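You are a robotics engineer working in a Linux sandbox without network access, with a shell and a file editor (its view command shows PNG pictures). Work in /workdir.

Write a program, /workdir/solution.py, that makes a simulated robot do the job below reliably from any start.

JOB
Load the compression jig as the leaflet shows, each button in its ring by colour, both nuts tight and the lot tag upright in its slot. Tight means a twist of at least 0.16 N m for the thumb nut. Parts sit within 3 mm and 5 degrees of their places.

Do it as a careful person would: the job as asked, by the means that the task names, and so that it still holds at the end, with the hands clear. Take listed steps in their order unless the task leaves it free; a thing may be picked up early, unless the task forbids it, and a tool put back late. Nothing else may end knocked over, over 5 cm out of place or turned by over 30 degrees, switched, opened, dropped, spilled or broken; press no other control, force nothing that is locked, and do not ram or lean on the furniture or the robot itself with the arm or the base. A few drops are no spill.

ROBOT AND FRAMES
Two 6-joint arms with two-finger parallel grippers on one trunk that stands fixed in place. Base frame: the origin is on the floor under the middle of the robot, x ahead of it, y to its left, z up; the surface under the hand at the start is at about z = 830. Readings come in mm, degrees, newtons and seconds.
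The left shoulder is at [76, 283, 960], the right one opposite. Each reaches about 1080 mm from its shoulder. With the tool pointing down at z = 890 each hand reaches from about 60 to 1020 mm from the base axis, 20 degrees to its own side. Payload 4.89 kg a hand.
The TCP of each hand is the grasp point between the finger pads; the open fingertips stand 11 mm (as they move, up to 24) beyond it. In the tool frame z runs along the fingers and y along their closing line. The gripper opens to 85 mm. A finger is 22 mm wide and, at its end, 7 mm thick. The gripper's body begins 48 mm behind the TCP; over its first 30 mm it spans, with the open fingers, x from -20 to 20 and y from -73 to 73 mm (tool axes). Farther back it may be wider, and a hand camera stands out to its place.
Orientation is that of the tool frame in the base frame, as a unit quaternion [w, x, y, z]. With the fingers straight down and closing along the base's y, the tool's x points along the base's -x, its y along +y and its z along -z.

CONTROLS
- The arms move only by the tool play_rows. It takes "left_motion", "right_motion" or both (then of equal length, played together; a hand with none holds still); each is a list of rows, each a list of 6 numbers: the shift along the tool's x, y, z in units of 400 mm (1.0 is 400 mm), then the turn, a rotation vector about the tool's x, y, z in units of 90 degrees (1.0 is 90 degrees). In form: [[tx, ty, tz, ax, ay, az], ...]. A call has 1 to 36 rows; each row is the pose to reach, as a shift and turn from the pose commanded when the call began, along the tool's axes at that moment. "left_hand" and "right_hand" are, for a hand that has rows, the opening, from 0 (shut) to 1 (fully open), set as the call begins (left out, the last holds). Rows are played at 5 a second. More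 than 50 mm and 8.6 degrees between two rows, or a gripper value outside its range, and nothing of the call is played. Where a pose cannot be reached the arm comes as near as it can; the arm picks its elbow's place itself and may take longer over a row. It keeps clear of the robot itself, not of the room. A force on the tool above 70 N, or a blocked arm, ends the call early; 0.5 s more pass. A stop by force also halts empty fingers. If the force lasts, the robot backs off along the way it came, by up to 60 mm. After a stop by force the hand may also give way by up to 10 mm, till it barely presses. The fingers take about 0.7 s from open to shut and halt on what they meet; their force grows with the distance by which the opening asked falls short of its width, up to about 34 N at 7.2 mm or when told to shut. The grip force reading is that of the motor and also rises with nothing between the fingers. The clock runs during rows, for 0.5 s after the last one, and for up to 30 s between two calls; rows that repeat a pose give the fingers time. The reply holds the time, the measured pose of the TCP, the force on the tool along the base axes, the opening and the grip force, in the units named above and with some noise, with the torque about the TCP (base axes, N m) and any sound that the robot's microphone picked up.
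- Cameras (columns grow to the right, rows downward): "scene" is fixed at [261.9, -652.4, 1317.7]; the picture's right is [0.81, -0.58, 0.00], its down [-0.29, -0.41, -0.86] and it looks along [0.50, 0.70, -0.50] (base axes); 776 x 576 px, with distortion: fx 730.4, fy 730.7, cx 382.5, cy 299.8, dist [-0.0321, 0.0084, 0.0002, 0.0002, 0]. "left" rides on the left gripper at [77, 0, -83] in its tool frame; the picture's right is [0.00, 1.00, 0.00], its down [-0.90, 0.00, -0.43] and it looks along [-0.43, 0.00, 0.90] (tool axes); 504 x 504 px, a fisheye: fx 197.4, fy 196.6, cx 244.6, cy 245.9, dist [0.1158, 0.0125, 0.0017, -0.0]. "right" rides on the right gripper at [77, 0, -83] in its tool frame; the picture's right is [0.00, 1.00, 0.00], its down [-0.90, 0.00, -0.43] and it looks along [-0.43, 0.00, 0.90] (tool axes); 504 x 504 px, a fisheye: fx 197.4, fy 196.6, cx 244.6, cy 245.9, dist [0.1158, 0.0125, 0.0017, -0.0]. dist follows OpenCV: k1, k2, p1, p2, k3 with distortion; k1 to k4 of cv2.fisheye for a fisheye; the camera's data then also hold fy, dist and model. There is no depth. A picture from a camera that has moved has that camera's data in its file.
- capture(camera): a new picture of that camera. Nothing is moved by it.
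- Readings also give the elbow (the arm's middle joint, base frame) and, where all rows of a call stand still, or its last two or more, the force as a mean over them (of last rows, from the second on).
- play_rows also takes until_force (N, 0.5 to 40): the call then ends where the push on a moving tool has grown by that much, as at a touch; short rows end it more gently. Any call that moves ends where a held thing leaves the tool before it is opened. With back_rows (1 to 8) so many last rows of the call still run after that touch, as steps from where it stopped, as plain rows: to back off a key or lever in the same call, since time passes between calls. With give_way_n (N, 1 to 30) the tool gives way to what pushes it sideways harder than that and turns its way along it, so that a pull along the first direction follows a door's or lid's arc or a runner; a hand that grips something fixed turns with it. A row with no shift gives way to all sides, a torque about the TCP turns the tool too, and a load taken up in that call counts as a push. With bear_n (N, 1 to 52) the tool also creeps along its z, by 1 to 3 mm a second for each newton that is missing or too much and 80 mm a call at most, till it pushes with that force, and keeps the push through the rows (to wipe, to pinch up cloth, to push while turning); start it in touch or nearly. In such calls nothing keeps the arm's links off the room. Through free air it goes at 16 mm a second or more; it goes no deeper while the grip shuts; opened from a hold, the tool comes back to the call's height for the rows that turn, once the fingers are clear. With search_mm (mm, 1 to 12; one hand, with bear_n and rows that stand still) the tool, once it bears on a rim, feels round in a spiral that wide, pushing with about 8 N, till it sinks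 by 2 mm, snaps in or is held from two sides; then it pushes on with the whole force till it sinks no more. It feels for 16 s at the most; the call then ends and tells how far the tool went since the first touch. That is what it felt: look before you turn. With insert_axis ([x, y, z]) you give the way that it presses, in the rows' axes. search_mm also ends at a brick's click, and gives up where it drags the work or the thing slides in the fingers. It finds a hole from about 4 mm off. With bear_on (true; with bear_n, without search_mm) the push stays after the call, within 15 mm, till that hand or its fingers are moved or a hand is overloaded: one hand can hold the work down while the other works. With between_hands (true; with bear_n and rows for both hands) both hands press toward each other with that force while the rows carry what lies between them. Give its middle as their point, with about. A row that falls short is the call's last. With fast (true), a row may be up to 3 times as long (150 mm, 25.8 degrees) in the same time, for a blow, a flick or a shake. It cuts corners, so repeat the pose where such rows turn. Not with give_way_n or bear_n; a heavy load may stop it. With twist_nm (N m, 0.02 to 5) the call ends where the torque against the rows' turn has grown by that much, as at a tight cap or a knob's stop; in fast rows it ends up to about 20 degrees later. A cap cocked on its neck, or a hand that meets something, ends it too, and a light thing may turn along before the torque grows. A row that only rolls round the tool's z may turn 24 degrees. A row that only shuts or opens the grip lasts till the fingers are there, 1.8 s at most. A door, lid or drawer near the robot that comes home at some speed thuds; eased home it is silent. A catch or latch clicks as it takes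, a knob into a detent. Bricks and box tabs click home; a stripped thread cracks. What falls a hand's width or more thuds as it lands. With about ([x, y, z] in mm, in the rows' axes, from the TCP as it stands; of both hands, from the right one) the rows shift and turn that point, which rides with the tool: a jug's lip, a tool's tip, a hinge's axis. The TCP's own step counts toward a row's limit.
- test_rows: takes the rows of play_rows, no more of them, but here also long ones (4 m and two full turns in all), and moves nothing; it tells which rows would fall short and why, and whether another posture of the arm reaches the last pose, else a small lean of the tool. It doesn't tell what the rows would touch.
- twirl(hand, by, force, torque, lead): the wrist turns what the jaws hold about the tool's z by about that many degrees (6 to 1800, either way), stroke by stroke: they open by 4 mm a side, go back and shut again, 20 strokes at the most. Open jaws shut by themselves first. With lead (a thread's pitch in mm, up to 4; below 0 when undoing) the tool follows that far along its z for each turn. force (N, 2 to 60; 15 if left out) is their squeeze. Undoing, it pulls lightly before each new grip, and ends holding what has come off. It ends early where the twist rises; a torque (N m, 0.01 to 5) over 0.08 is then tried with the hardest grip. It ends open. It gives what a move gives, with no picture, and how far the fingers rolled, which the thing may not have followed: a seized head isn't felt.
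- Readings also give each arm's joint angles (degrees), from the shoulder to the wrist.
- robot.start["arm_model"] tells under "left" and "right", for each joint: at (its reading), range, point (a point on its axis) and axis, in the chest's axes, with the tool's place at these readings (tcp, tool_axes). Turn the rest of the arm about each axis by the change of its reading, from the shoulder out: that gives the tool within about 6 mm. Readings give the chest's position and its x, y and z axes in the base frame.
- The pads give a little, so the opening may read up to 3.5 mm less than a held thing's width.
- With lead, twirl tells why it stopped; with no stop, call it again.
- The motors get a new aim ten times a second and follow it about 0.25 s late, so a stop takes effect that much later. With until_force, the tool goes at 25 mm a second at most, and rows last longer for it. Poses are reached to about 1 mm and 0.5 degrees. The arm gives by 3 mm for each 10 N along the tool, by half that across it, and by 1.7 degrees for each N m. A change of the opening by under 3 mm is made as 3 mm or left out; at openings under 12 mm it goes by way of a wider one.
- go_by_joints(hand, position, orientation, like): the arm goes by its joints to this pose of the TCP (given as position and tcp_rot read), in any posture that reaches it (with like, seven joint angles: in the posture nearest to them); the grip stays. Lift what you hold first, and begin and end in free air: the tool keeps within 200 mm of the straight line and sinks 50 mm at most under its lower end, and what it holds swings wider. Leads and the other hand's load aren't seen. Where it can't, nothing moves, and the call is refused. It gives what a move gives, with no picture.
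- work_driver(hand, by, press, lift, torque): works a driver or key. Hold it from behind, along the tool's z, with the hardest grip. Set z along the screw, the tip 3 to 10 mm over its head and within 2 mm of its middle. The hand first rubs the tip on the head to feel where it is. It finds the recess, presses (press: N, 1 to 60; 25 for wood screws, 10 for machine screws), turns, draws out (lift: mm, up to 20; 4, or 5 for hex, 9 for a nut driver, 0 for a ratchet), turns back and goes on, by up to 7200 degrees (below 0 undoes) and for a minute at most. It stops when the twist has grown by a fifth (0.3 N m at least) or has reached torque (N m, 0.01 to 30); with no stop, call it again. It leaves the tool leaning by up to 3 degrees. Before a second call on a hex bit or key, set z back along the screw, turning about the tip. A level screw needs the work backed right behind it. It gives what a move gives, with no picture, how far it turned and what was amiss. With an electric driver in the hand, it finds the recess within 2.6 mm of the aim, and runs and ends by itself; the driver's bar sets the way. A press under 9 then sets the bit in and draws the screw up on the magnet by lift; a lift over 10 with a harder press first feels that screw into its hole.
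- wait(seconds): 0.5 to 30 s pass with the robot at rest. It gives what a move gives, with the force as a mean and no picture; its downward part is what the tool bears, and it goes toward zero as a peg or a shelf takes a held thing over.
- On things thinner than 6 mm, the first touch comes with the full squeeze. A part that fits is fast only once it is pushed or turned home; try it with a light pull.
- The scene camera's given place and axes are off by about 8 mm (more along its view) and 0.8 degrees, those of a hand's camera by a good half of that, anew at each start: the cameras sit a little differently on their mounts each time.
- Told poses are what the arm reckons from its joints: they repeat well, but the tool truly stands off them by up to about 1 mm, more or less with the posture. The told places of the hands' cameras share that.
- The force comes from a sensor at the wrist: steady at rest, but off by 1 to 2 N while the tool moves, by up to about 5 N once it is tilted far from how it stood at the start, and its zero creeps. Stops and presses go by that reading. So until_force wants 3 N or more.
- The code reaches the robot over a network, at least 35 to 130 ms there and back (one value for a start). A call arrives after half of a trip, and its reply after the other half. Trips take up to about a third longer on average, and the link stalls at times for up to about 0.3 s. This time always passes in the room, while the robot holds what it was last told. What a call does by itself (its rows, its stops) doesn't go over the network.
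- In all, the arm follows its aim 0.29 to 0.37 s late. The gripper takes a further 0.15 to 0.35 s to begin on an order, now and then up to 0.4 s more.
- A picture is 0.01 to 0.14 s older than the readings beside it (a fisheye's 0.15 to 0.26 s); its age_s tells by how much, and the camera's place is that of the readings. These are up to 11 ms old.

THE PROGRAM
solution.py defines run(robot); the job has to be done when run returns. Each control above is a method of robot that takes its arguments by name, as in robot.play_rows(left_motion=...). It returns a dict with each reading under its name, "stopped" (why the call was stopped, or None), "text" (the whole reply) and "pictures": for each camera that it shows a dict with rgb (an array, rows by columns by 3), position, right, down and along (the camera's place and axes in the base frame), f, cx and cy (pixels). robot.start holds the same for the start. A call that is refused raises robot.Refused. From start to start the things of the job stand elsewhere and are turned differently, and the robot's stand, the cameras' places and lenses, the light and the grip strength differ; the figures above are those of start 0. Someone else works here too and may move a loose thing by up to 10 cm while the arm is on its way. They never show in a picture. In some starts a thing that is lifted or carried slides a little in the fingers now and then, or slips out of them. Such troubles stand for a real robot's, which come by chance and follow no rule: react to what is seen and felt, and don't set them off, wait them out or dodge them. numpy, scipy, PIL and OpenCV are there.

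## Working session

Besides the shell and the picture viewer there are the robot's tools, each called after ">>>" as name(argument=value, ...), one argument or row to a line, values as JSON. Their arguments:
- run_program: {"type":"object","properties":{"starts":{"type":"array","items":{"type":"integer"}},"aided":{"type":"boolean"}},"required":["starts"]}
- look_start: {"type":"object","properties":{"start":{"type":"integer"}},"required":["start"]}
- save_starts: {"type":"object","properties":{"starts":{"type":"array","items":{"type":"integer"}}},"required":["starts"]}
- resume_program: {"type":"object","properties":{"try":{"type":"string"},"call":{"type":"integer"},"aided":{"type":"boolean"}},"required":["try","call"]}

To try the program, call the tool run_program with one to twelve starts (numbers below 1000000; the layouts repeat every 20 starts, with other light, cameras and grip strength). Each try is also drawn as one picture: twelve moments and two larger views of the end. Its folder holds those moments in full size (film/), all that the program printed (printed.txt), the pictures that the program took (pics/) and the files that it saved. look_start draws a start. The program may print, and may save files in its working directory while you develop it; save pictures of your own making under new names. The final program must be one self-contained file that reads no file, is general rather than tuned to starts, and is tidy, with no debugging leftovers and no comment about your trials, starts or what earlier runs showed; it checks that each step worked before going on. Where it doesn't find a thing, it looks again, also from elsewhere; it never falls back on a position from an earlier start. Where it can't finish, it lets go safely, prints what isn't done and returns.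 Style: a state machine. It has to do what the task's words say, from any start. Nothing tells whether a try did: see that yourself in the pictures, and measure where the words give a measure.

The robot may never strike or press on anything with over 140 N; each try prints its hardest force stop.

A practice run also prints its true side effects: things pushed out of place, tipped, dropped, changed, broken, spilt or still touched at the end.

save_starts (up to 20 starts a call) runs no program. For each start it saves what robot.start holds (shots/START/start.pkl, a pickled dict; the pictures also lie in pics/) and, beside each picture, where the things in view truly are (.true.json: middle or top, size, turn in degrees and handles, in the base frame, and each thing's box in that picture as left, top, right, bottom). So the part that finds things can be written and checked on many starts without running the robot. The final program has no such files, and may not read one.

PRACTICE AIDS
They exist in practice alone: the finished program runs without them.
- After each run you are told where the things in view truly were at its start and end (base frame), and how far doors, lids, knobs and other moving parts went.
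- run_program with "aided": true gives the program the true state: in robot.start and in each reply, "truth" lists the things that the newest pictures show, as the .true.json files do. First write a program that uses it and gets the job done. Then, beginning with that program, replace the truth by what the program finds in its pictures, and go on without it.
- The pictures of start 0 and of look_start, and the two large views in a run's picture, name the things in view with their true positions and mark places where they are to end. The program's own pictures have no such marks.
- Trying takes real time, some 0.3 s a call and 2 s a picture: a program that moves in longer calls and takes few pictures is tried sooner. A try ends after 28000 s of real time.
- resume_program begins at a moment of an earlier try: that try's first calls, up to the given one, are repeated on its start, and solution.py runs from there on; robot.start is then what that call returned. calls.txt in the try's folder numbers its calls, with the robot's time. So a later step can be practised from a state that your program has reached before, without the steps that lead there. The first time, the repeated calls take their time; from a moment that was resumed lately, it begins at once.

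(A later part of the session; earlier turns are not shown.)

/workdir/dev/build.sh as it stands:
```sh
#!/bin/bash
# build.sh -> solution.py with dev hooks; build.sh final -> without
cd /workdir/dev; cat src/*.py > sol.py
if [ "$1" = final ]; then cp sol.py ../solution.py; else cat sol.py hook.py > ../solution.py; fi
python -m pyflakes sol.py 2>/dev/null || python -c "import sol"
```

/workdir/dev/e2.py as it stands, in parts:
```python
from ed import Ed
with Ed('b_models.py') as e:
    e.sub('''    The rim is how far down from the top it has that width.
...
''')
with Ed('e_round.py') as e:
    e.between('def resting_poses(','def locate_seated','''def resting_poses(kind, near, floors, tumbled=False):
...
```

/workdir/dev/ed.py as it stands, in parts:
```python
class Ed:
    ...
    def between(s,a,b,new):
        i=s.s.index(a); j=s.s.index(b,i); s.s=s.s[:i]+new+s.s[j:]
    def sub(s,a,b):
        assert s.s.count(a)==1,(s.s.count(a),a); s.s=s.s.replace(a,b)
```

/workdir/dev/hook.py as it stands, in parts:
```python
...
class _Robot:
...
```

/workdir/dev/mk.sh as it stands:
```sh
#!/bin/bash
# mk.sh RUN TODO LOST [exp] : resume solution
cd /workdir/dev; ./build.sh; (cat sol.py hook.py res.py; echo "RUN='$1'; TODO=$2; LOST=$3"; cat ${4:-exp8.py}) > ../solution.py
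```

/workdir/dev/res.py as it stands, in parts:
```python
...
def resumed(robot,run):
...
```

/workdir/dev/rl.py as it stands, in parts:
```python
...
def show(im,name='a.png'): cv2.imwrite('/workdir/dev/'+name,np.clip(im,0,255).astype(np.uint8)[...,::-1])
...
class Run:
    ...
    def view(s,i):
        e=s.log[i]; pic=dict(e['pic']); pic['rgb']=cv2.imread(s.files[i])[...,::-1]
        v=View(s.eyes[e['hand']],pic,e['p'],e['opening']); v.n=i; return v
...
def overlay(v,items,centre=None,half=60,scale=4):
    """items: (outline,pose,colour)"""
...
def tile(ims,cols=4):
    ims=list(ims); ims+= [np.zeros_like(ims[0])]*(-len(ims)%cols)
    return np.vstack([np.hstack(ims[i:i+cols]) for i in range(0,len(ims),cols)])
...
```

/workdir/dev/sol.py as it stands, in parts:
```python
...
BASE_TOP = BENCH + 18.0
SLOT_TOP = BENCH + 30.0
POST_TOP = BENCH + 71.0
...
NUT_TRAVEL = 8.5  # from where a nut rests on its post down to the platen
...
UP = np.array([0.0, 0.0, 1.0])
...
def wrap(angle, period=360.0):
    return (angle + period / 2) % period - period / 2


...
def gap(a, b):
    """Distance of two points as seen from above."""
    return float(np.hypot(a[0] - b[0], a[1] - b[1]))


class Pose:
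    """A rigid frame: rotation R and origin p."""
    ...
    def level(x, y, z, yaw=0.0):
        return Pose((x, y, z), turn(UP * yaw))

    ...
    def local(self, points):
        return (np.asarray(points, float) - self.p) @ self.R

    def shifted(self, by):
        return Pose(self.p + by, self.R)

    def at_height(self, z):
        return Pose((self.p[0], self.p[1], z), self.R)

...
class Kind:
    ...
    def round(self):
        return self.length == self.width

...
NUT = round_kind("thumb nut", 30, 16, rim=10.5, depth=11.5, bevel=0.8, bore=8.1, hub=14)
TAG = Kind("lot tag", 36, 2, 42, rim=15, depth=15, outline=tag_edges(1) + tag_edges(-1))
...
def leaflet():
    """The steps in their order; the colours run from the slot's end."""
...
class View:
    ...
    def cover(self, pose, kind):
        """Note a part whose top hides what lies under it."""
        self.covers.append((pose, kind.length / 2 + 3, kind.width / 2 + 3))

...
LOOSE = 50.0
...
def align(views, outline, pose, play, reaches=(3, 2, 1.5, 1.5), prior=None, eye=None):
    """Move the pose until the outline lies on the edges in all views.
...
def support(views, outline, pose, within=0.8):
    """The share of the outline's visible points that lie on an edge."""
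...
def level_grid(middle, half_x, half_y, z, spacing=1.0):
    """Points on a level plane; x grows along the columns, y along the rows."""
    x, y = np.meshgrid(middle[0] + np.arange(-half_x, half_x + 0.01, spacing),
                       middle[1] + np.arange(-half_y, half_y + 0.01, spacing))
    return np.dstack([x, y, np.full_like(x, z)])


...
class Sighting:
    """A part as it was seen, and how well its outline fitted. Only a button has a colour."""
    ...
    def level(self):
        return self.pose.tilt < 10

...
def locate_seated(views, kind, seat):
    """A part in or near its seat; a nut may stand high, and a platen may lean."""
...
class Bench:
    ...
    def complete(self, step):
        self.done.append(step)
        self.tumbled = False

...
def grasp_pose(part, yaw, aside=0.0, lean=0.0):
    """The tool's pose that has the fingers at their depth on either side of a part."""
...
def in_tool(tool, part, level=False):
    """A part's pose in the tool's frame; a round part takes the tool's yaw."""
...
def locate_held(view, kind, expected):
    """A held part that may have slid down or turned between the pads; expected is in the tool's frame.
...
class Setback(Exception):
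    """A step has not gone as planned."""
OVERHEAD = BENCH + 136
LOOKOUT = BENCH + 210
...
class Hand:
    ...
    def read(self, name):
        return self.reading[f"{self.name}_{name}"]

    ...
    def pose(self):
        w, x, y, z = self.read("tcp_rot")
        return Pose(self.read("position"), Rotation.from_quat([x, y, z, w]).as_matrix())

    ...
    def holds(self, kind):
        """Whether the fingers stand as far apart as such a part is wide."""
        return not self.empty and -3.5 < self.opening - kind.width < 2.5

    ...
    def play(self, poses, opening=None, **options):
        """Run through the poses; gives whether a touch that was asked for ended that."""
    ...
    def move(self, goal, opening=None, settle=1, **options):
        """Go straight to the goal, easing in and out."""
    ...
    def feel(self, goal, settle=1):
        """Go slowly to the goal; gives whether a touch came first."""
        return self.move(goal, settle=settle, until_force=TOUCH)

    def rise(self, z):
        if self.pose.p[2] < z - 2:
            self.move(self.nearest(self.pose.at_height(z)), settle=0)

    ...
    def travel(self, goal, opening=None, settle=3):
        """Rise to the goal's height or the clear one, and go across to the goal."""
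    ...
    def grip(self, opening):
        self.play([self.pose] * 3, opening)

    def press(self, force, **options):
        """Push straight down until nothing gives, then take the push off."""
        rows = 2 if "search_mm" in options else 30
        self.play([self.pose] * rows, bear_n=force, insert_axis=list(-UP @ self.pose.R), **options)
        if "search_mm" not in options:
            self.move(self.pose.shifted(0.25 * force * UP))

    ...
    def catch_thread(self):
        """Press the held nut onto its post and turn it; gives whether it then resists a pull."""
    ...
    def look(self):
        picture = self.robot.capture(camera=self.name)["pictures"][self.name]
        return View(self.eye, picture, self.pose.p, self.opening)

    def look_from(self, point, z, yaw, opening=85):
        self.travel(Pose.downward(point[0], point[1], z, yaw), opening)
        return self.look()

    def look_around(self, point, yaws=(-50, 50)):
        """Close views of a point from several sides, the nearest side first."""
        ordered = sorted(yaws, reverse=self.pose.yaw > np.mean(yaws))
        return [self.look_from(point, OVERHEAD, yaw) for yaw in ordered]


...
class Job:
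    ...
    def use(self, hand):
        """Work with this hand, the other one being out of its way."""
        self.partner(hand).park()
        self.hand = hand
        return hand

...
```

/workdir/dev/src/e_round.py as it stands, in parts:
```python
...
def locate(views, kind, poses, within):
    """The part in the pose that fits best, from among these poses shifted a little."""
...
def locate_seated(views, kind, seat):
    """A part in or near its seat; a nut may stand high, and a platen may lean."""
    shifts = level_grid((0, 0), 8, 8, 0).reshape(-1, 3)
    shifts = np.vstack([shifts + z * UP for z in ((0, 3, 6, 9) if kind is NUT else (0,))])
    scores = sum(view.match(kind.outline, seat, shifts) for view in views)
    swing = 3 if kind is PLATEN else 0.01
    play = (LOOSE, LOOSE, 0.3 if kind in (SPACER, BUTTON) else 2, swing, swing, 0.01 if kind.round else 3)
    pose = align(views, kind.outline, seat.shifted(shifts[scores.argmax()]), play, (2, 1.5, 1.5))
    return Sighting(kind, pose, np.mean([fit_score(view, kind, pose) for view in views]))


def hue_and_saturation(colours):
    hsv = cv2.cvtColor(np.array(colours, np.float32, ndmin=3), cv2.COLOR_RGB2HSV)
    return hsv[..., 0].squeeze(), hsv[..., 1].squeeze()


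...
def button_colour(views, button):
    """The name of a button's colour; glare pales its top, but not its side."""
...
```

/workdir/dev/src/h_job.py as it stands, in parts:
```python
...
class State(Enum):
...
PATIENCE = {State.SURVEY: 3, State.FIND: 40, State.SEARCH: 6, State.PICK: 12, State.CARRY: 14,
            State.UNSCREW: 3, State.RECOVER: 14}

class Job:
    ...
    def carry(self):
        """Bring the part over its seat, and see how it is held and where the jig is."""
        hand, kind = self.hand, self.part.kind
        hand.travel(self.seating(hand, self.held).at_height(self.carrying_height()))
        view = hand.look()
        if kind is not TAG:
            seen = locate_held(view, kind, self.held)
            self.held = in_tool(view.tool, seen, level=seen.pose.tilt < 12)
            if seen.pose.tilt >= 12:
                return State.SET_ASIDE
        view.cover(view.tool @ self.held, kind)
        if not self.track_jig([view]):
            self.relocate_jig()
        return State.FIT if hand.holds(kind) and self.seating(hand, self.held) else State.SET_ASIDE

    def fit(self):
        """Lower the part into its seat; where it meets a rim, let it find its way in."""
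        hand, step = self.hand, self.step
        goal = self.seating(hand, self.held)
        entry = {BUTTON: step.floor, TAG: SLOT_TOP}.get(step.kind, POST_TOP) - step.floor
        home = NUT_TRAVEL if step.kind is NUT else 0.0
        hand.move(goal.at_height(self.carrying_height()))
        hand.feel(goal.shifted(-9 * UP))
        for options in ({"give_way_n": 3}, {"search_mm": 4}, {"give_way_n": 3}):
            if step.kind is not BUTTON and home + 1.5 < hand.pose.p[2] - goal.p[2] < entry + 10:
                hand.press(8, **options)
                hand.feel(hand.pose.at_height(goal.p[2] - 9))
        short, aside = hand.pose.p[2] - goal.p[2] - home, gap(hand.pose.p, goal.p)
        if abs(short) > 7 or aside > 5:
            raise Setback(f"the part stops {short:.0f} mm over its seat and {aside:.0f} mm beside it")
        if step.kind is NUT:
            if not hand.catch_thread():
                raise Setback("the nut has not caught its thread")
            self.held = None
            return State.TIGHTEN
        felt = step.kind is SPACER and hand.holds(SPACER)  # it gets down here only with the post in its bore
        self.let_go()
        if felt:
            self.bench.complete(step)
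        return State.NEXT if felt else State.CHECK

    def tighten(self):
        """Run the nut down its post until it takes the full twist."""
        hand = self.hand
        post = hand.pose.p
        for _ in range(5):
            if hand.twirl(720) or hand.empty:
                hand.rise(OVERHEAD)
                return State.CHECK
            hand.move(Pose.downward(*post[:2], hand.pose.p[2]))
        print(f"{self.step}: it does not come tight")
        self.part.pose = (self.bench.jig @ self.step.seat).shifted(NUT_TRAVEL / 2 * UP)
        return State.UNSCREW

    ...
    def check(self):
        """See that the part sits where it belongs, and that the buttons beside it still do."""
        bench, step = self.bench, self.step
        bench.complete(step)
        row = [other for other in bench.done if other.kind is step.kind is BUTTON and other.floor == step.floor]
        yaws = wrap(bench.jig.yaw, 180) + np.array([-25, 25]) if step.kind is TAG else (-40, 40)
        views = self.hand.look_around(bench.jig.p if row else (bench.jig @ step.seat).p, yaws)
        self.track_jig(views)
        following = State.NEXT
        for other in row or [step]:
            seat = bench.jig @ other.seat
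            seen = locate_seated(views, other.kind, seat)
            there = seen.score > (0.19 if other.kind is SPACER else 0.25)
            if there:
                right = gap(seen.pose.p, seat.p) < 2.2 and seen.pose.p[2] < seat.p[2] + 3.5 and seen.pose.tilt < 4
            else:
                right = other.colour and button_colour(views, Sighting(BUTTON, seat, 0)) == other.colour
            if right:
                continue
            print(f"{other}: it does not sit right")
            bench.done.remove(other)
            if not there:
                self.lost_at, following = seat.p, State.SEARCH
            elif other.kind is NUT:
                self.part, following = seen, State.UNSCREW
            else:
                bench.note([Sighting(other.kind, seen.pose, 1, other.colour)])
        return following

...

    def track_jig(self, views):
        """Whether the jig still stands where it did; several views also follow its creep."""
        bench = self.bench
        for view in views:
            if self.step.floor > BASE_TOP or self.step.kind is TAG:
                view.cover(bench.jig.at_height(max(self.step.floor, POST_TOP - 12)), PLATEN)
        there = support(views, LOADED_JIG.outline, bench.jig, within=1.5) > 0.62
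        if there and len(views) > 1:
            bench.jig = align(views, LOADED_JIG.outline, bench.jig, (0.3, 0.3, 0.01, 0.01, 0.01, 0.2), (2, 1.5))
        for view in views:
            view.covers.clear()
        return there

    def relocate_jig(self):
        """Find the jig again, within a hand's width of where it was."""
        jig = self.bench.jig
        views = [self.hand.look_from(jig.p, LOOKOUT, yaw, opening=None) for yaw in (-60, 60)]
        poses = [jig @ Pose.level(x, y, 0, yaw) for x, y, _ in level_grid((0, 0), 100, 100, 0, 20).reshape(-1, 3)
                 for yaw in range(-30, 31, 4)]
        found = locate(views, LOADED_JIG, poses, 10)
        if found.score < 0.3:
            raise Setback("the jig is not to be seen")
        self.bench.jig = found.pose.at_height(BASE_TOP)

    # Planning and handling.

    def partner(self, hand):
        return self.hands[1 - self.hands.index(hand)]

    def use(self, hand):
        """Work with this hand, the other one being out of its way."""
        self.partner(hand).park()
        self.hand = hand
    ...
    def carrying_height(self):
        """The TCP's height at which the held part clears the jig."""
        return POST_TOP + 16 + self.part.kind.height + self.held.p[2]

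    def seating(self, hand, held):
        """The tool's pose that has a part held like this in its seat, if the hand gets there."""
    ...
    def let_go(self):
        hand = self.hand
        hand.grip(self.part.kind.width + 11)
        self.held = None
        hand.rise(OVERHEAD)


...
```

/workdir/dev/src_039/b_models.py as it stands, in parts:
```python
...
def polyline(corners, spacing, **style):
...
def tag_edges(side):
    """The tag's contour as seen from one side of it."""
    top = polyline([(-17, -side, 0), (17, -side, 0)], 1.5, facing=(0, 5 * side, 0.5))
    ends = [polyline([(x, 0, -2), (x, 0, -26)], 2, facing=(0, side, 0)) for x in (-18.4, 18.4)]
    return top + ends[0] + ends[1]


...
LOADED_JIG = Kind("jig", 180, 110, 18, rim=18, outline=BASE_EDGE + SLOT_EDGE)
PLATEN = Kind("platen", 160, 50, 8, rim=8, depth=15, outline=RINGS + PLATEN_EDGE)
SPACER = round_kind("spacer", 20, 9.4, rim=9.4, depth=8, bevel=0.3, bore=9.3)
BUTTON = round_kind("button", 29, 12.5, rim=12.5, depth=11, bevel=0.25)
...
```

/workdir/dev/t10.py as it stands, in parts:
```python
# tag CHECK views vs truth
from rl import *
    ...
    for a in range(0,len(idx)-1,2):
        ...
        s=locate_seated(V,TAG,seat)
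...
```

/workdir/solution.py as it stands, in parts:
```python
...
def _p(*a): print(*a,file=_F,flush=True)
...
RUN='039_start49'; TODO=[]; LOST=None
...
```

```bash
cd /workdir/dev; python3 - <<'E'
from rl import *
r=Run('039_start49')
for i in range(83,len(r.log)):
    print(i,r.log[i]['state'],[(t['centre'],t['yaw']) for t in r.log[i]['truth'] if t['name'] in('thumb nut','compression jig') and t['centre'][2]>860])
r=Run('040_start49')
for i in (0,len(r.log)-1):
    print(i,r.log[i]['state'],[(t['centre'],t['yaw']) for t in r.log[i]['truth'] if t['name'] in('thumb nut','compression jig') and t['centre'][2]>860])
E
head -32 ../runs/040_start49/trace.txt
```

```text
83 check [([728.0, 83.0, 865.0], -88.0), ([725.0, 149.0, 898.0], -155.0)]
84 check [([728.0, 83.0, 865.0], -88.0), ([725.0, 149.0, 898.0], -155.0)]
85 find [([728.0, 83.0, 865.0], -88.0), ([725.0, 149.0, 898.0], -155.0)]
86 find [([728.0, 83.0, 865.0], -88.0), ([725.0, 149.0, 898.0], -155.0)]
87 carry [([728.0, 83.0, 865.0], -88.0), ([725.0, 149.0, 898.0], -155.0), ([731.0, 17.0, 925.0], 11.0)]
88 check [([728.0, 83.0, 865.0], -88.0), ([725.0, 149.0, 898.0], -155.0), ([730.0, 17.0, 898.0], 11.0)]
89 check [([728.0, 83.0, 865.0], -88.0), ([725.0, 149.0, 898.0], -155.0), ([730.0, 17.0, 898.0], 11.0)]
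90 find [([728.0, 83.0, 865.0], -88.0), ([725.0, 149.0, 898.0], -155.0), ([730.0, 17.0, 898.0], 11.0)]
91 find [([728.0, 83.0, 865.0], -88.0), ([725.0, 149.0, 898.0], -155.0), ([730.0, 17.0, 898.0], 11.0)]
92 carry [([728.0, 83.0, 865.0], -88.0), ([725.0, 149.0, 898.0], -155.0), ([730.0, 17.0, 898.0], 11.0)]
93 check [([728.0, 83.0, 865.0], -88.0), ([725.0, 149.0, 898.0], -155.0), ([730.0, 17.0, 898.0], 11.0)]
94 check [([728.0, 83.0, 865.0], -88.0), ([725.0, 149.0, 898.0], -155.0), ([730.0, 17.0, 898.0], 11.0)]
0 ('lean', None) [([728.0, 83.0, 865.0], -88.0), ([725.0, 149.0, 898.0], -155.0), ([730.0, 17.0, 898.0], 15.0)]
39 ('lean', 0) [([728.0, 83.0, 865.0], -88.0), ([725.0, 149.0, 898.0], -155.0), ([730.0, 17.0, 898.0], 15.0)]
   1 wait r [ 429.8 -399.2 1080.6] w 85.2 F [ 0.1  0.7 -0.5]   
   2 play_ r [723.6 150.2 968.1] w 44.4 F [-0.4 -0.1 -0.7]   
   3 play_ r [724.7 149.7 916.8] w 44.4 F [ 0.   0.1 -0.2] {'until_force': 4.0}  
   4 play_ r [725.3 149.5 916.8] w 29.6 F [2.8 0.8 0.2]   
   5 play_ r [725.3 149.6 916.8] w 29.6 F [0.9 0.4 0.1]   
   6 play_ r [725.3 149.6 916.8] w 29.6 F [ 0.4  0.4 -0.1]   
   7 play_ r [725.3 149.5 916.8] w 43.5 F [ 0.3  0.5 -0.1]   
   8 play_ r [724.8 149.2 966.3] w 43.5 F [ 0.1  0.  -0.9]   
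   9 play_ r [730.6  18.  965.9] w 43.5 F [ 0.   0.4 -0.3]   
   10 play_ r [730.   17.2 916.5] w 43.5 F [-0.2  0.  -0.1] {'until_force': 4.0}  
   11 play_ r [730.5  17.3 916.7] w 29.6 F [2.5 0.1 0.2]   
   12 play_ r [730.5  17.3 916.7] w 29.6 F [ 0.  -0.4  0.2]   
   13 play_ r [730.6  17.5 916.3] w 29.2 F [ 0.1  0.2 -0.1]   
   14 play_ r [730.5  17.3 916.3] w 29.2 F [ 2.5  2.1 -0.3]   
   15 play_ r [730.6  17.1 916.3] w 29.2 F [ 2.5  2.  -0.5]   
   16 play_ r [730.6  17.1 916.3] w 29.2 F [-0.2  0.1 -3. ]   
   17 play_ r [730.5  17.1 916.3] w 28.7 F [ 2.1 -1.7 -3.9]   
   18 play_ r [730.6  17.6 916.3] w 29.2 F [ 2.7 -1.1 -6. ]   
   19 play_ r [730.6  17.2 916.4] w 28.7 F [ 3.3  2.5 -6.3]   
   20 play_ r [730.5  17.3 915.4] w 44.0 F [-0.2  0.1  0. ]   
   21 play_ r [730.1  17.1 969.1] w 44.4 F [-0.4  0.2 -0.9]   
   22 play_ r [679.2 143.8 965.8] w 85.2 F [-0.1  0.3 -0.9]   
   24 play_ r [679.4 143.5 965.6] w 85.2 F [ 0.1  0.  -0.4]   
   26 play_ r [679.2 143.7 966.7] w 85.2 F [ 0.   0.4 -0.3]   
   28 play_ r [680.  143.9 965.6] w 85.2 F [-0.5  0.3 -0.2]   
   30 play_ r [679.5 143.3 966.2] w 85.2 F [-0.6  0.  -0.5]   
   32 play_ r [679.4 143.3 966.2] w 13.9 F [-0.1  0.  -0.4]   
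   33 play_ r [679.4 143.5 900. ] w 13.9 F [ 0.4  0.1 -0.2] {'until_force': 4.0}  
   34 play_ r [679.4 143.5 900. ] w 2.4 F [ 0.3  0.4 -0.4]   
   35 play_ r [679.5 143.6 903.1] w 2.4 F [-0.1 -0.1 -0.6]   
   36 play_ r [677.  143.5 902.4] w 2.4 F [ 0.1 -0.9 -0.4]   
   37 play_ r [677.  143.6 900. ] w 2.4 F [-0.2  0.  -0.1] {'until_force': 4.0}  TOUCH
```

```bash
cd /workdir/dev; python3 - <<'E'
from rl import *
for n in ('039_start50','039_start51','039_start54','039_start57'):
    r=Run(n)
    for i,e in enumerate(r.log):
        if e['step'] in (12,13) and e['state'] in('carry','check'):
            print(n,i,e['state'],[(t['centre'],t['yaw']) for t in e['truth'] if t['name']=='thumb nut' and t['centre'][2]>860])
E
cat > exp11.py <<'E'
def run(robot):
    R=_Robot(robot); j=resumed(R,RUN); _S['job']=j
    h=j.use(j.hands[1]); jig=j.bench.jig
    def nut():
        c=robot.capture(camera='scene')
        return [t['yaw'] for t in c['truth'] if t['name'] in('thumb nut','compression jig')]
    for k in (12,13):
        s=jig@j.steps[k].seat
        g=grasp_pose(Sighting(NUT,s,1),wrap(jig.yaw,180)+20)
        h.travel(g.at_height(OVERHEAD),44); h.feel(g); print('before',nut()); h.grip(0); p0=h.pose
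        print('gripped',h.opening,h.read('moment'),nut())
        for a in (1,2,3,4,5,6,7,8,10,12,14,17):
            h.play([p0@Pose.level(0,0,0,a)]*3); m=h.read('moment')[2]
            print(k,round(wrap(h.pose.yaw-p0.yaw),1),m,h.opening,nut())
            if abs(m)>0.5: break
        h.grip(44); h.rise(OVERHEAD); print('after',nut())
E
./mk.sh 039_start49 "[]" None exp11.py
```

```text
039_start50 111 carry [([780.0, 166.0, 924.0], -39.0)]
039_start50 112 check [([780.0, 166.0, 898.0], -34.0)]
039_start50 113 check [([780.0, 166.0, 898.0], -34.0)]
039_start50 116 carry [([780.0, 166.0, 898.0], -34.0), ([781.0, 34.0, 926.0], 112.0)]
039_start50 117 check [([780.0, 166.0, 898.0], -34.0), ([780.0, 34.0, 898.0], 117.0)]
039_start50 118 check [([780.0, 166.0, 898.0], -34.0), ([780.0, 34.0, 898.0], 117.0)]
039_start51 99 carry [([692.0, 74.0, 925.0], -6.0)]
039_start51 100 check [([692.0, 74.0, 898.0], -21.0)]
039_start51 101 check [([692.0, 74.0, 898.0], -21.0)]
039_start51 104 carry [([692.0, 74.0, 898.0], -21.0), ([560.0, 73.0, 925.0], 93.0)]
039_start51 105 check [([692.0, 74.0, 898.0], -21.0), ([560.0, 72.0, 898.0], 92.0)]
039_start51 106 check [([692.0, 74.0, 898.0], -21.0), ([560.0, 72.0, 898.0], 92.0)]
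039_start54 124 carry [([782.0, 66.0, 926.0], 168.0)]
039_start54 125 check [([780.0, 66.0, 898.0], 168.0)]
039_start54 126 check [([780.0, 66.0, 898.0], 168.0)]
039_start54 129 carry [([779.0, -66.0, 924.0], -63.0), ([780.0, 66.0, 898.0], 168.0)]
039_start54 130 check [([780.0, -66.0, 898.0], -58.0), ([780.0, 66.0, 898.0], 168.0)]
039_start54 131 check [([780.0, -66.0, 898.0], -58.0), ([780.0, 66.0, 898.0], 168.0)]
039_start57 106 carry [([754.0, 60.0, 926.0], -27.0)]
039_start57 107 check [([753.0, 61.0, 898.0], -26.0)]
039_start57 108 check [([753.0, 61.0, 898.0], -26.0)]
039_start57 115 carry [([623.0, 79.0, 925.0], -45.0), ([753.0, 61.0, 898.0], -26.0)]
039_start57 116 check [([623.0, 79.0, 898.0], -60.0), ([753.0, 60.0, 898.0], -26.0)]
039_start57 117 check [([623.0, 79.0, 898.0], -60.0), ([753.0, 60.0, 898.0], -26.0)]
```

>>> resume_program(
  try="039_start49",
  call=342,
  aided=true,
)

```text
start 49: the program ran to its end; ended at 1121 s after 43 calls; force stops 0; side effects: none; picture: runs/041_start49/film.png
truly, at the start (base frame, mm): compression jig middle [728.0, 83.0, 865.0], turned -88.0 degrees; steel spacer middle [616.0, 189.0, 835.0], turned -77.0 degrees; steel spacer middle [630.0, 108.0, 835.0], turned -55.0 degrees; test button middle [774.0, 338.0, 844.0], turned 127.0 degrees; test button middle [720.0, 340.0, 844.0], turned -94.0 degrees; test button middle [559.0, 385.0, 836.0], turned -133.0 degrees; platen middle [604.0, -126.0, 850.0], turned -90.0 degrees; steel spacer middle [818.0, 284.0, 835.0], turned -96.0 degrees; steel spacer middle [475.0, 157.0, 835.0], turned -145.0 degrees; test button middle [698.0, 275.0, 844.0], turned -90.0 degrees; test button middle [774.0, 277.0, 844.0], turned -176.0 degrees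; test button middle [670.0, 537.0, 836.0], turned -16.0 degrees; platen middle [692.0, -125.0, 850.0], turned -90.0 degrees; lot tag middle [701.0, -250.0, 859.0], turned 0.0 degrees; thumb nut middle [481.0, -170.0, 838.0], turned -95.0 degrees; thumb nut middle [742.0, -343.0, 838.0], turned 30.0 degrees
truly, at the end (base frame, mm): compression jig middle [728.0, 83.0, 865.0], turned -88.0 degrees; steel spacer middle [726.0, 149.0, 873.0], turned 167.0 degrees; steel spacer middle [731.0, 17.0, 873.0], turned -163.0 degrees; test button middle [728.0, 83.0, 854.0], turned 178.0 degrees; test button middle [729.0, 47.0, 854.0], turned 129.0 degrees; platen middle [728.0, 83.0, 885.0], turned -88.0 degrees; steel spacer middle [726.0, 149.0, 853.0], turned 176.0 degrees; steel spacer middle [731.0, 18.0, 853.0], turned 77.0 degrees; test button middle [729.0, 83.0, 875.0], turned 175.0 degrees; test button middle [729.0, 47.0, 875.0], turned -84.0 degrees; platen middle [729.0, 83.0, 864.0], turned -88.0 degrees; lot tag middle [680.0, 144.0, 869.0], turned -88.0 degrees; thumb nut middle [725.0, 149.0, 898.0], turned -155.0 degrees; thumb nut middle [730.0, 17.0, 898.0], turned 11.0 degrees; parts board middle [641.0, -151.0, 840.0], turned -90.0 degrees; leaflet middle [935.0, -139.0, 963.0], turned -84.0 degrees
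before [-88.0, -155.0, 11.0]
gripped 29.9 [0.0, 0.04, -0.01] [-88.0, -155.0, 11.0]
12 -0.5 0.25 29.9 [-88.0, -155.0, 11.0]
12 -2.2 0.23 29.9 [-88.0, -155.0, 11.0]
12 -2.9 0.2 29.6 [-88.0, -155.0, 11.0]
12 -4.0 0.2 29.6 [-88.0, -155.0, 11.0]
12 -5.0 0.13 29.6 [-88.0, -155.0, 11.0]
12 -6.2 0.15 29.6 [-88.0, -155.0, 11.0]
12 -7.0 0.08 29.6 [-88.0, -155.0, 11.0]
12 -8.1 0.06 29.2 [-88.0, -155.0, 11.0]
12 -9.9 0.11 29.2 [-88.0, -155.0, 11.0]
12 -11.6 0.22 28.7 [-88.0, -155.0, 11.0]
12 -14.2 0.38 29.2 [-88.0, -155.0, 11.0]
12 -16.6 0.51 29.2 [-88.0, -155.0, 11.0]
after [-88.0, -155.0, 11.0]
before [-88.0, -155.0, 11.0]
gripped 29.2 [-0.07, 0.11, 0.02] [-88.0, -155.0, 11.0]
13 -0.1 0.51 29.2 [-88.0, -155.0, 10.0]
after [-88.0, -155.0, 11.0]
```

```bash
cd /workdir/dev; ./build.sh; cat > t8.py <<'E'
from rl import *
R=Run('040_start49')
seat=R.jig@leaflet()[-1].seat
ims=[]
for a in range(0,40,5):
    V=[R.view(i) for i in range(a,a+5)]
    t=[t for t in R.log[a+4]['truth'] if t['name']=='lot tag'][0]
    s=locate_seated([V[0],V[2]],TAG,seat)
    print(t['tilt'],seat.local(t['centre']).round(1),'| +-25',seat.local(s.pose.p).round(1),'%.2f'%s.score)
    if a in (0,10,15,20): ims+=[overlay(v,[(TAG.outline,seat,(0,255,0))],seat.p-UP*15,35,3.4) for v in V]
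show(tile(ims,5))
E
python3 t8.py
```

```text
0 [ -0.4   0.6 -21. ] | +-25 [-7.   0.8  2.3] 0.61
0 [ -0.4   0.6 -21. ] | +-25 [-0.1  0.4  1.7] 0.80
0 [  0.6  -0.5 -21. ] | +-25 [ 0.9 -0.2  2.1] 0.76
6 [  0.5  -1.5 -21. ] | +-25 [-0.3 -3.5  1.8] 0.79
7 [  0.7   2.5 -21. ] | +-25 [2.1 4.4 1.7] 0.69
7 [  0.5  -1.5 -21. ] | +-25 [ 0.7 -4.1  1.9] 0.77
7 [  0.7   2.5 -21. ] | +-25 [2.3 4.8 1.9] 0.64
0 [  0.6  -0.5 -21. ] | +-25 [ 0.8 -0.4  1.7] 0.78
```

View /workdir/dev/a.png

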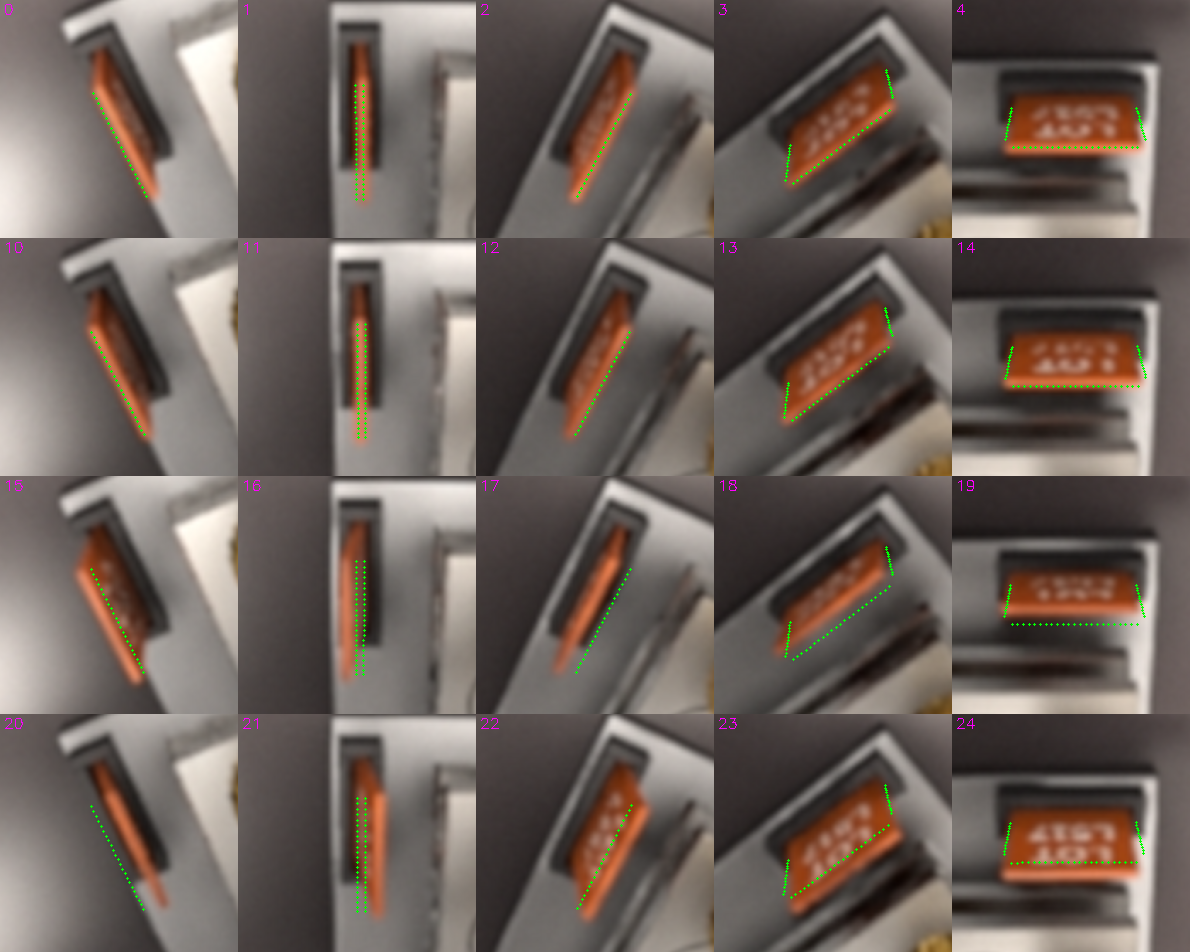

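```bash
cd /workdir/dev; python3 - <<'E'
from ed import Ed
with Ed('b_models.py') as e:
    e.sub("top = polyline([(-17, -side, 0), (17, -side, 0)]","top = polyline([(-17, -1.2 * side, 0), (17, -1.2 * side, 0)]")
with Ed('e_round.py') as e:
    e.sub("play = (LOOSE, LOOSE, 0.3 if kind in (SPACER, BUTTON) else 2,","play = (2, 2, 0.3 if kind in (SPACER, BUTTON) else 2,")
    e.sub('''def hue_and_saturation''','''def sits_right(part, seat):
    """Whether a part is down in its seat; the slot sets the tag's place along it, but lets it lean."""
    along, across, high = seat.local(part.pose.p)
    return np.hypot(0 if part.kind is TAG else along, across) < 2.2 and high < 3.5 and part.pose.tilt < 4


def hue_and_saturation''')
with Ed('h_job.py') as e:
    e.between('''        """Bring the part over its seat''','''    def tighten''','''        """Bring the part over its seat, and see how it is held and where the jig is."""
        hand, kind = self.hand, self.part.kind
        over = self.seating(hand, self.held).at_height(self.carrying_height())
        if kind is PLATEN:  # straight over the jig it would hide it
            over = over @ Pose((0, np.copysign(30, over.local(hand.shoulder)[1]), 0))
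        hand.travel(over)
        view = hand.look()
        if kind is not TAG:
            seen = locate_held(view, kind, self.held)
            self.held = in_tool(view.tool, seen, level=seen.pose.tilt < 12)
            if seen.pose.tilt >= 12:
                return State.SET_ASIDE
        if not self.track_jig([view]):
            self.relocate_jig()
        return State.FIT if hand.holds(kind) and self.seating(hand, self.held) else State.SET_ASIDE

    def fit(self):
        """Lower the part into its seat; where it meets a rim, let it find its way in."""
        hand, step = self.hand, self.step
        goal = self.seating(hand, self.held)
        rim = {BUTTON: step.floor, TAG: SLOT_TOP}.get(step.kind, POST_TOP) - step.floor
        home = NUT_TRAVEL if step.kind is NUT else 0.0
        hand.move(goal.at_height(self.carrying_height()))
        hand.feel(goal.shifted(-9 * UP))
        for options, over in (({"give_way_n": 3}, home), ({"search_mm": 4}, rim - 4), ({"give_way_n": 3}, home)):
            if step.kind is not BUTTON and max(over, home) + 1.5 < hand.pose.p[2] - goal.p[2] < rim + 10:
                hand.press(8, **options)
                hand.feel(hand.pose.at_height(goal.p[2] - 9))
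        short, aside = hand.pose.p[2] - goal.p[2] - home, gap(hand.pose.p, goal.p)
        if abs(short) > (10 if step.kind is TAG else 7) or aside > 5:
            raise Setback(f"the part stops {short:.0f} mm over its seat and {aside:.0f} mm beside it")
        if step.kind is NUT:
            if not hand.catch_thread():
                raise Setback("the nut has not caught its thread")
            self.held = None
            return State.TIGHTEN
        felt = step.kind is SPACER and hand.holds(SPACER)  # it gets down here only with the post in its bore
        self.let_go()
        if felt:
            self.bench.complete(step)
        return State.NEXT if felt else State.CHECK

''')
    e.between('''        bench, step = self.bench, self.step
        bench.complete(step)''','''            if right:''','''        bench, step = self.bench, self.step
        yaws = wrap(bench.jig.yaw, 180) + np.array([-25, 25]) if step.kind is TAG else (-40, 40)
        views = self.hand.look_around(bench.jig.p if step.kind is BUTTON else (bench.jig @ step.seat).p, yaws)
        if not self.track_jig(views) and self.relocate_jig() > 5:
            return State.CHECK
        bench.complete(step)
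        row = [other for other in bench.done if other.kind is step.kind is BUTTON and other.floor == step.floor]
        following = State.NEXT
        for other in row or [step]:
            seat = bench.jig @ other.seat
            seen = locate_seated(views, other.kind, seat)
            there = seen.score > (0.19 if other.kind is SPACER else 0.25)
            if there:
                right = sits_right(seen, seat)
            else:
                right = other.colour and button_colour(views, Sighting(BUTTON, seat, 0)) == other.colour
''')
    e.between('''    def track_jig''','''    # Planning and handling.''','''    def track_jig(self, views):
        """Whether the jig still stands where it did; several views also follow its creep."""
        bench = self.bench
        for view in views:
            if self.step.floor > BASE_TOP or self.step.kind is TAG:
                view.cover(bench.jig.at_height(max(self.step.floor, POST_TOP - 12)), PLATEN)
            if self.held is not None:
                view.cover(view.tool @ self.held, self.part.kind)
        there = support(views, LOADED_JIG.outline, bench.jig, within=1.5) > 0.55
        if there and len(views) > 1:
            bench.jig = align(views, LOADED_JIG.outline, bench.jig, (0.3, 0.3, 0.01, 0.01, 0.01, 0.2), (2, 1.5))
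        for view in views:
            view.covers.clear()
        return there

    def relocate_jig(self):
        """Look at the jig from both sides, past what the hand holds; gives how far it has been moved."""
        before = self.bench.jig
        opening = 85 if self.held is None else None
        views = [self.hand.look_from(before.p + (0, y, 0), LOOKOUT - 30, 0, opening) for y in (-130, 130)]
        if not self.track_jig(views):
            places = level_grid((0, 0), 100, 100, 0, 20).reshape(-1, 3)
            poses = [before @ Pose.level(*place, yaw) for place in places for yaw in range(-40, 41, 4)]
            self.bench.jig = locate(views, LOADED_JIG, poses, 10).pose.at_height(BASE_TOP)
            if not self.track_jig(views):
                self.bench.jig = before
                raise Setback("the jig is not to be seen")
        return gap(before.p, self.bench.jig.p)

''')
    e.sub("State.UNSCREW: 3,","State.UNSCREW: 3, State.CHECK: 14,")
E
./build.sh; python3 t10.py; python3 t8.py
```

```text
019_start22 [-31, 48] [0.3 0.6 0.1] s 0.60 truth [ -0.5   0.3 -21. ] 0
019_start46 [-50, -130] [-0.5 -0.5 -1. ] s 0.56 truth [ -0.7  -0.7 -21. ] 0
019_start53 [23, -57] [ 0.4 -0.1  0.4] s 0.72 truth [  0.3  -0.  -21. ] 0
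020_start47 [-130, -50] [-0.8  0.1  1.6] s 0.65 truth [  0.6  -0.  -21. ] 0
020_start52 [-48, -128] [0.6 0.1 1. ] s 0.62 truth [  1.   -0.3 -21. ] 0
020_start55 [130, 50] [-0.   0.4  1.1] s 0.61 truth [  0.4   0.5 -21. ] 0
020_start66 [130, 50] [1.1 0.8 0. ] s 0.66 truth [  2.    1.6 -21. ] 0
021_start43 [-27, 53] [0.5 0.1 0.3] s 0.63 truth [ -0.1  -0.1 -21. ] 0
021_start44 [30, -50] [ 0.7 -0.4  0.6] s 0.54 truth [  0.5  -0.5 -21. ] 0
021_start48 [-18, -97] [ 0.4  2.2 -0.4] s 0.56 truth [  0.4  -0.9 -21. ] 0
021_start48 [-18, -97] [-0.4 -0.5 -0.6] s 0.67 truth [ -1.   -0.6 -21. ] 0
036_start42 [-24, 25] [ 1.3 -0.5  1.1] s 0.74 truth [  0.3  -0.8 -21. ] 0
039_start49 [25, -25] [0.  0.7 1.4] s 0.81 truth [ -0.4   0.6 -21. ] 0
039_start50 [-25, 25] [2.5 0.5 0.5] s 0.61 truth [  1.2   0.2 -21. ] 0
039_start50 [-155, -205] [-3.7  0.4 -0.1] s 0.59 truth [  0.2   0.2 -21. ] 0
039_start50 [-25, 26] [ 0.1 -2.1  0.1] s 0.74 truth [  0.2  -0.8 -21. ] 3
039_start51 [-25, 25] [2.1 0.  0.6] s 0.76 truth [  1.1  -0.5 -21. ] 0
039_start54 [25, -25] [ 1.   0.3 -0.6] s 0.77 truth [ -0.1   0.5 -21. ] 0
039_start57 [-25, 25] [-1.  -0.2  0.3] s 0.81 truth [ -0.8  -0.3 -21. ] 0
0 [ -0.4   0.6 -21. ] | +-25 [1.  0.8 1.3] 0.79
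0 [ -0.4   0.6 -21. ] | +-25 [0.  0.4 0.7] 0.80
0 [  0.6  -0.5 -21. ] | +-25 [ 1.  -0.2  1.1] 0.76
6 [  0.5  -1.5 -21. ] | +-25 [-0.2 -3.6  0.9] 0.79
7 [  0.7   2.5 -21. ] | +-25 [2.2 4.5 0.7] 0.70
7 [  0.5  -1.5 -21. ] | +-25 [-0.2 -4.1  0.9] 0.79
7 [  0.7   2.5 -21. ] | +-25 [2.4 4.8 0.9] 0.65
0 [  0.6  -0.5 -21. ] | +-25 [ 1.  -0.4  0.7] 0.80
```

```bash
cd /workdir/dev; cat > exp12.py <<'E'

# dev: pretend the jig was moved
import os as _os
if int(_os.getcwd().split('start')[-1]) in (58,45):
    _seen=set()
    def _shake(name,steps):
        f=getattr(Job,name)
        def g(self):
            k=self.steps.index(self.step)
            if k in steps and (name,k) not in _seen:
                _seen.add((name,k)); _p('SHAKE from',self.bench.jig.p,self.bench.jig.yaw); self.bench.jig=self.bench.jig@Pose.level(*steps[k])
            return f(self)
        setattr(Job,name,g)
    _shake('carry',{1:(60,-50,0,15),5:(-70,20,0,-8),12:(10,80,0,0),14:(-40,-40,0,5)}); _shake('check',{9:(30,60,0,10)})
E
./build.sh; cat exp12.py >> ../solution.py
```

```text
(no output)
```

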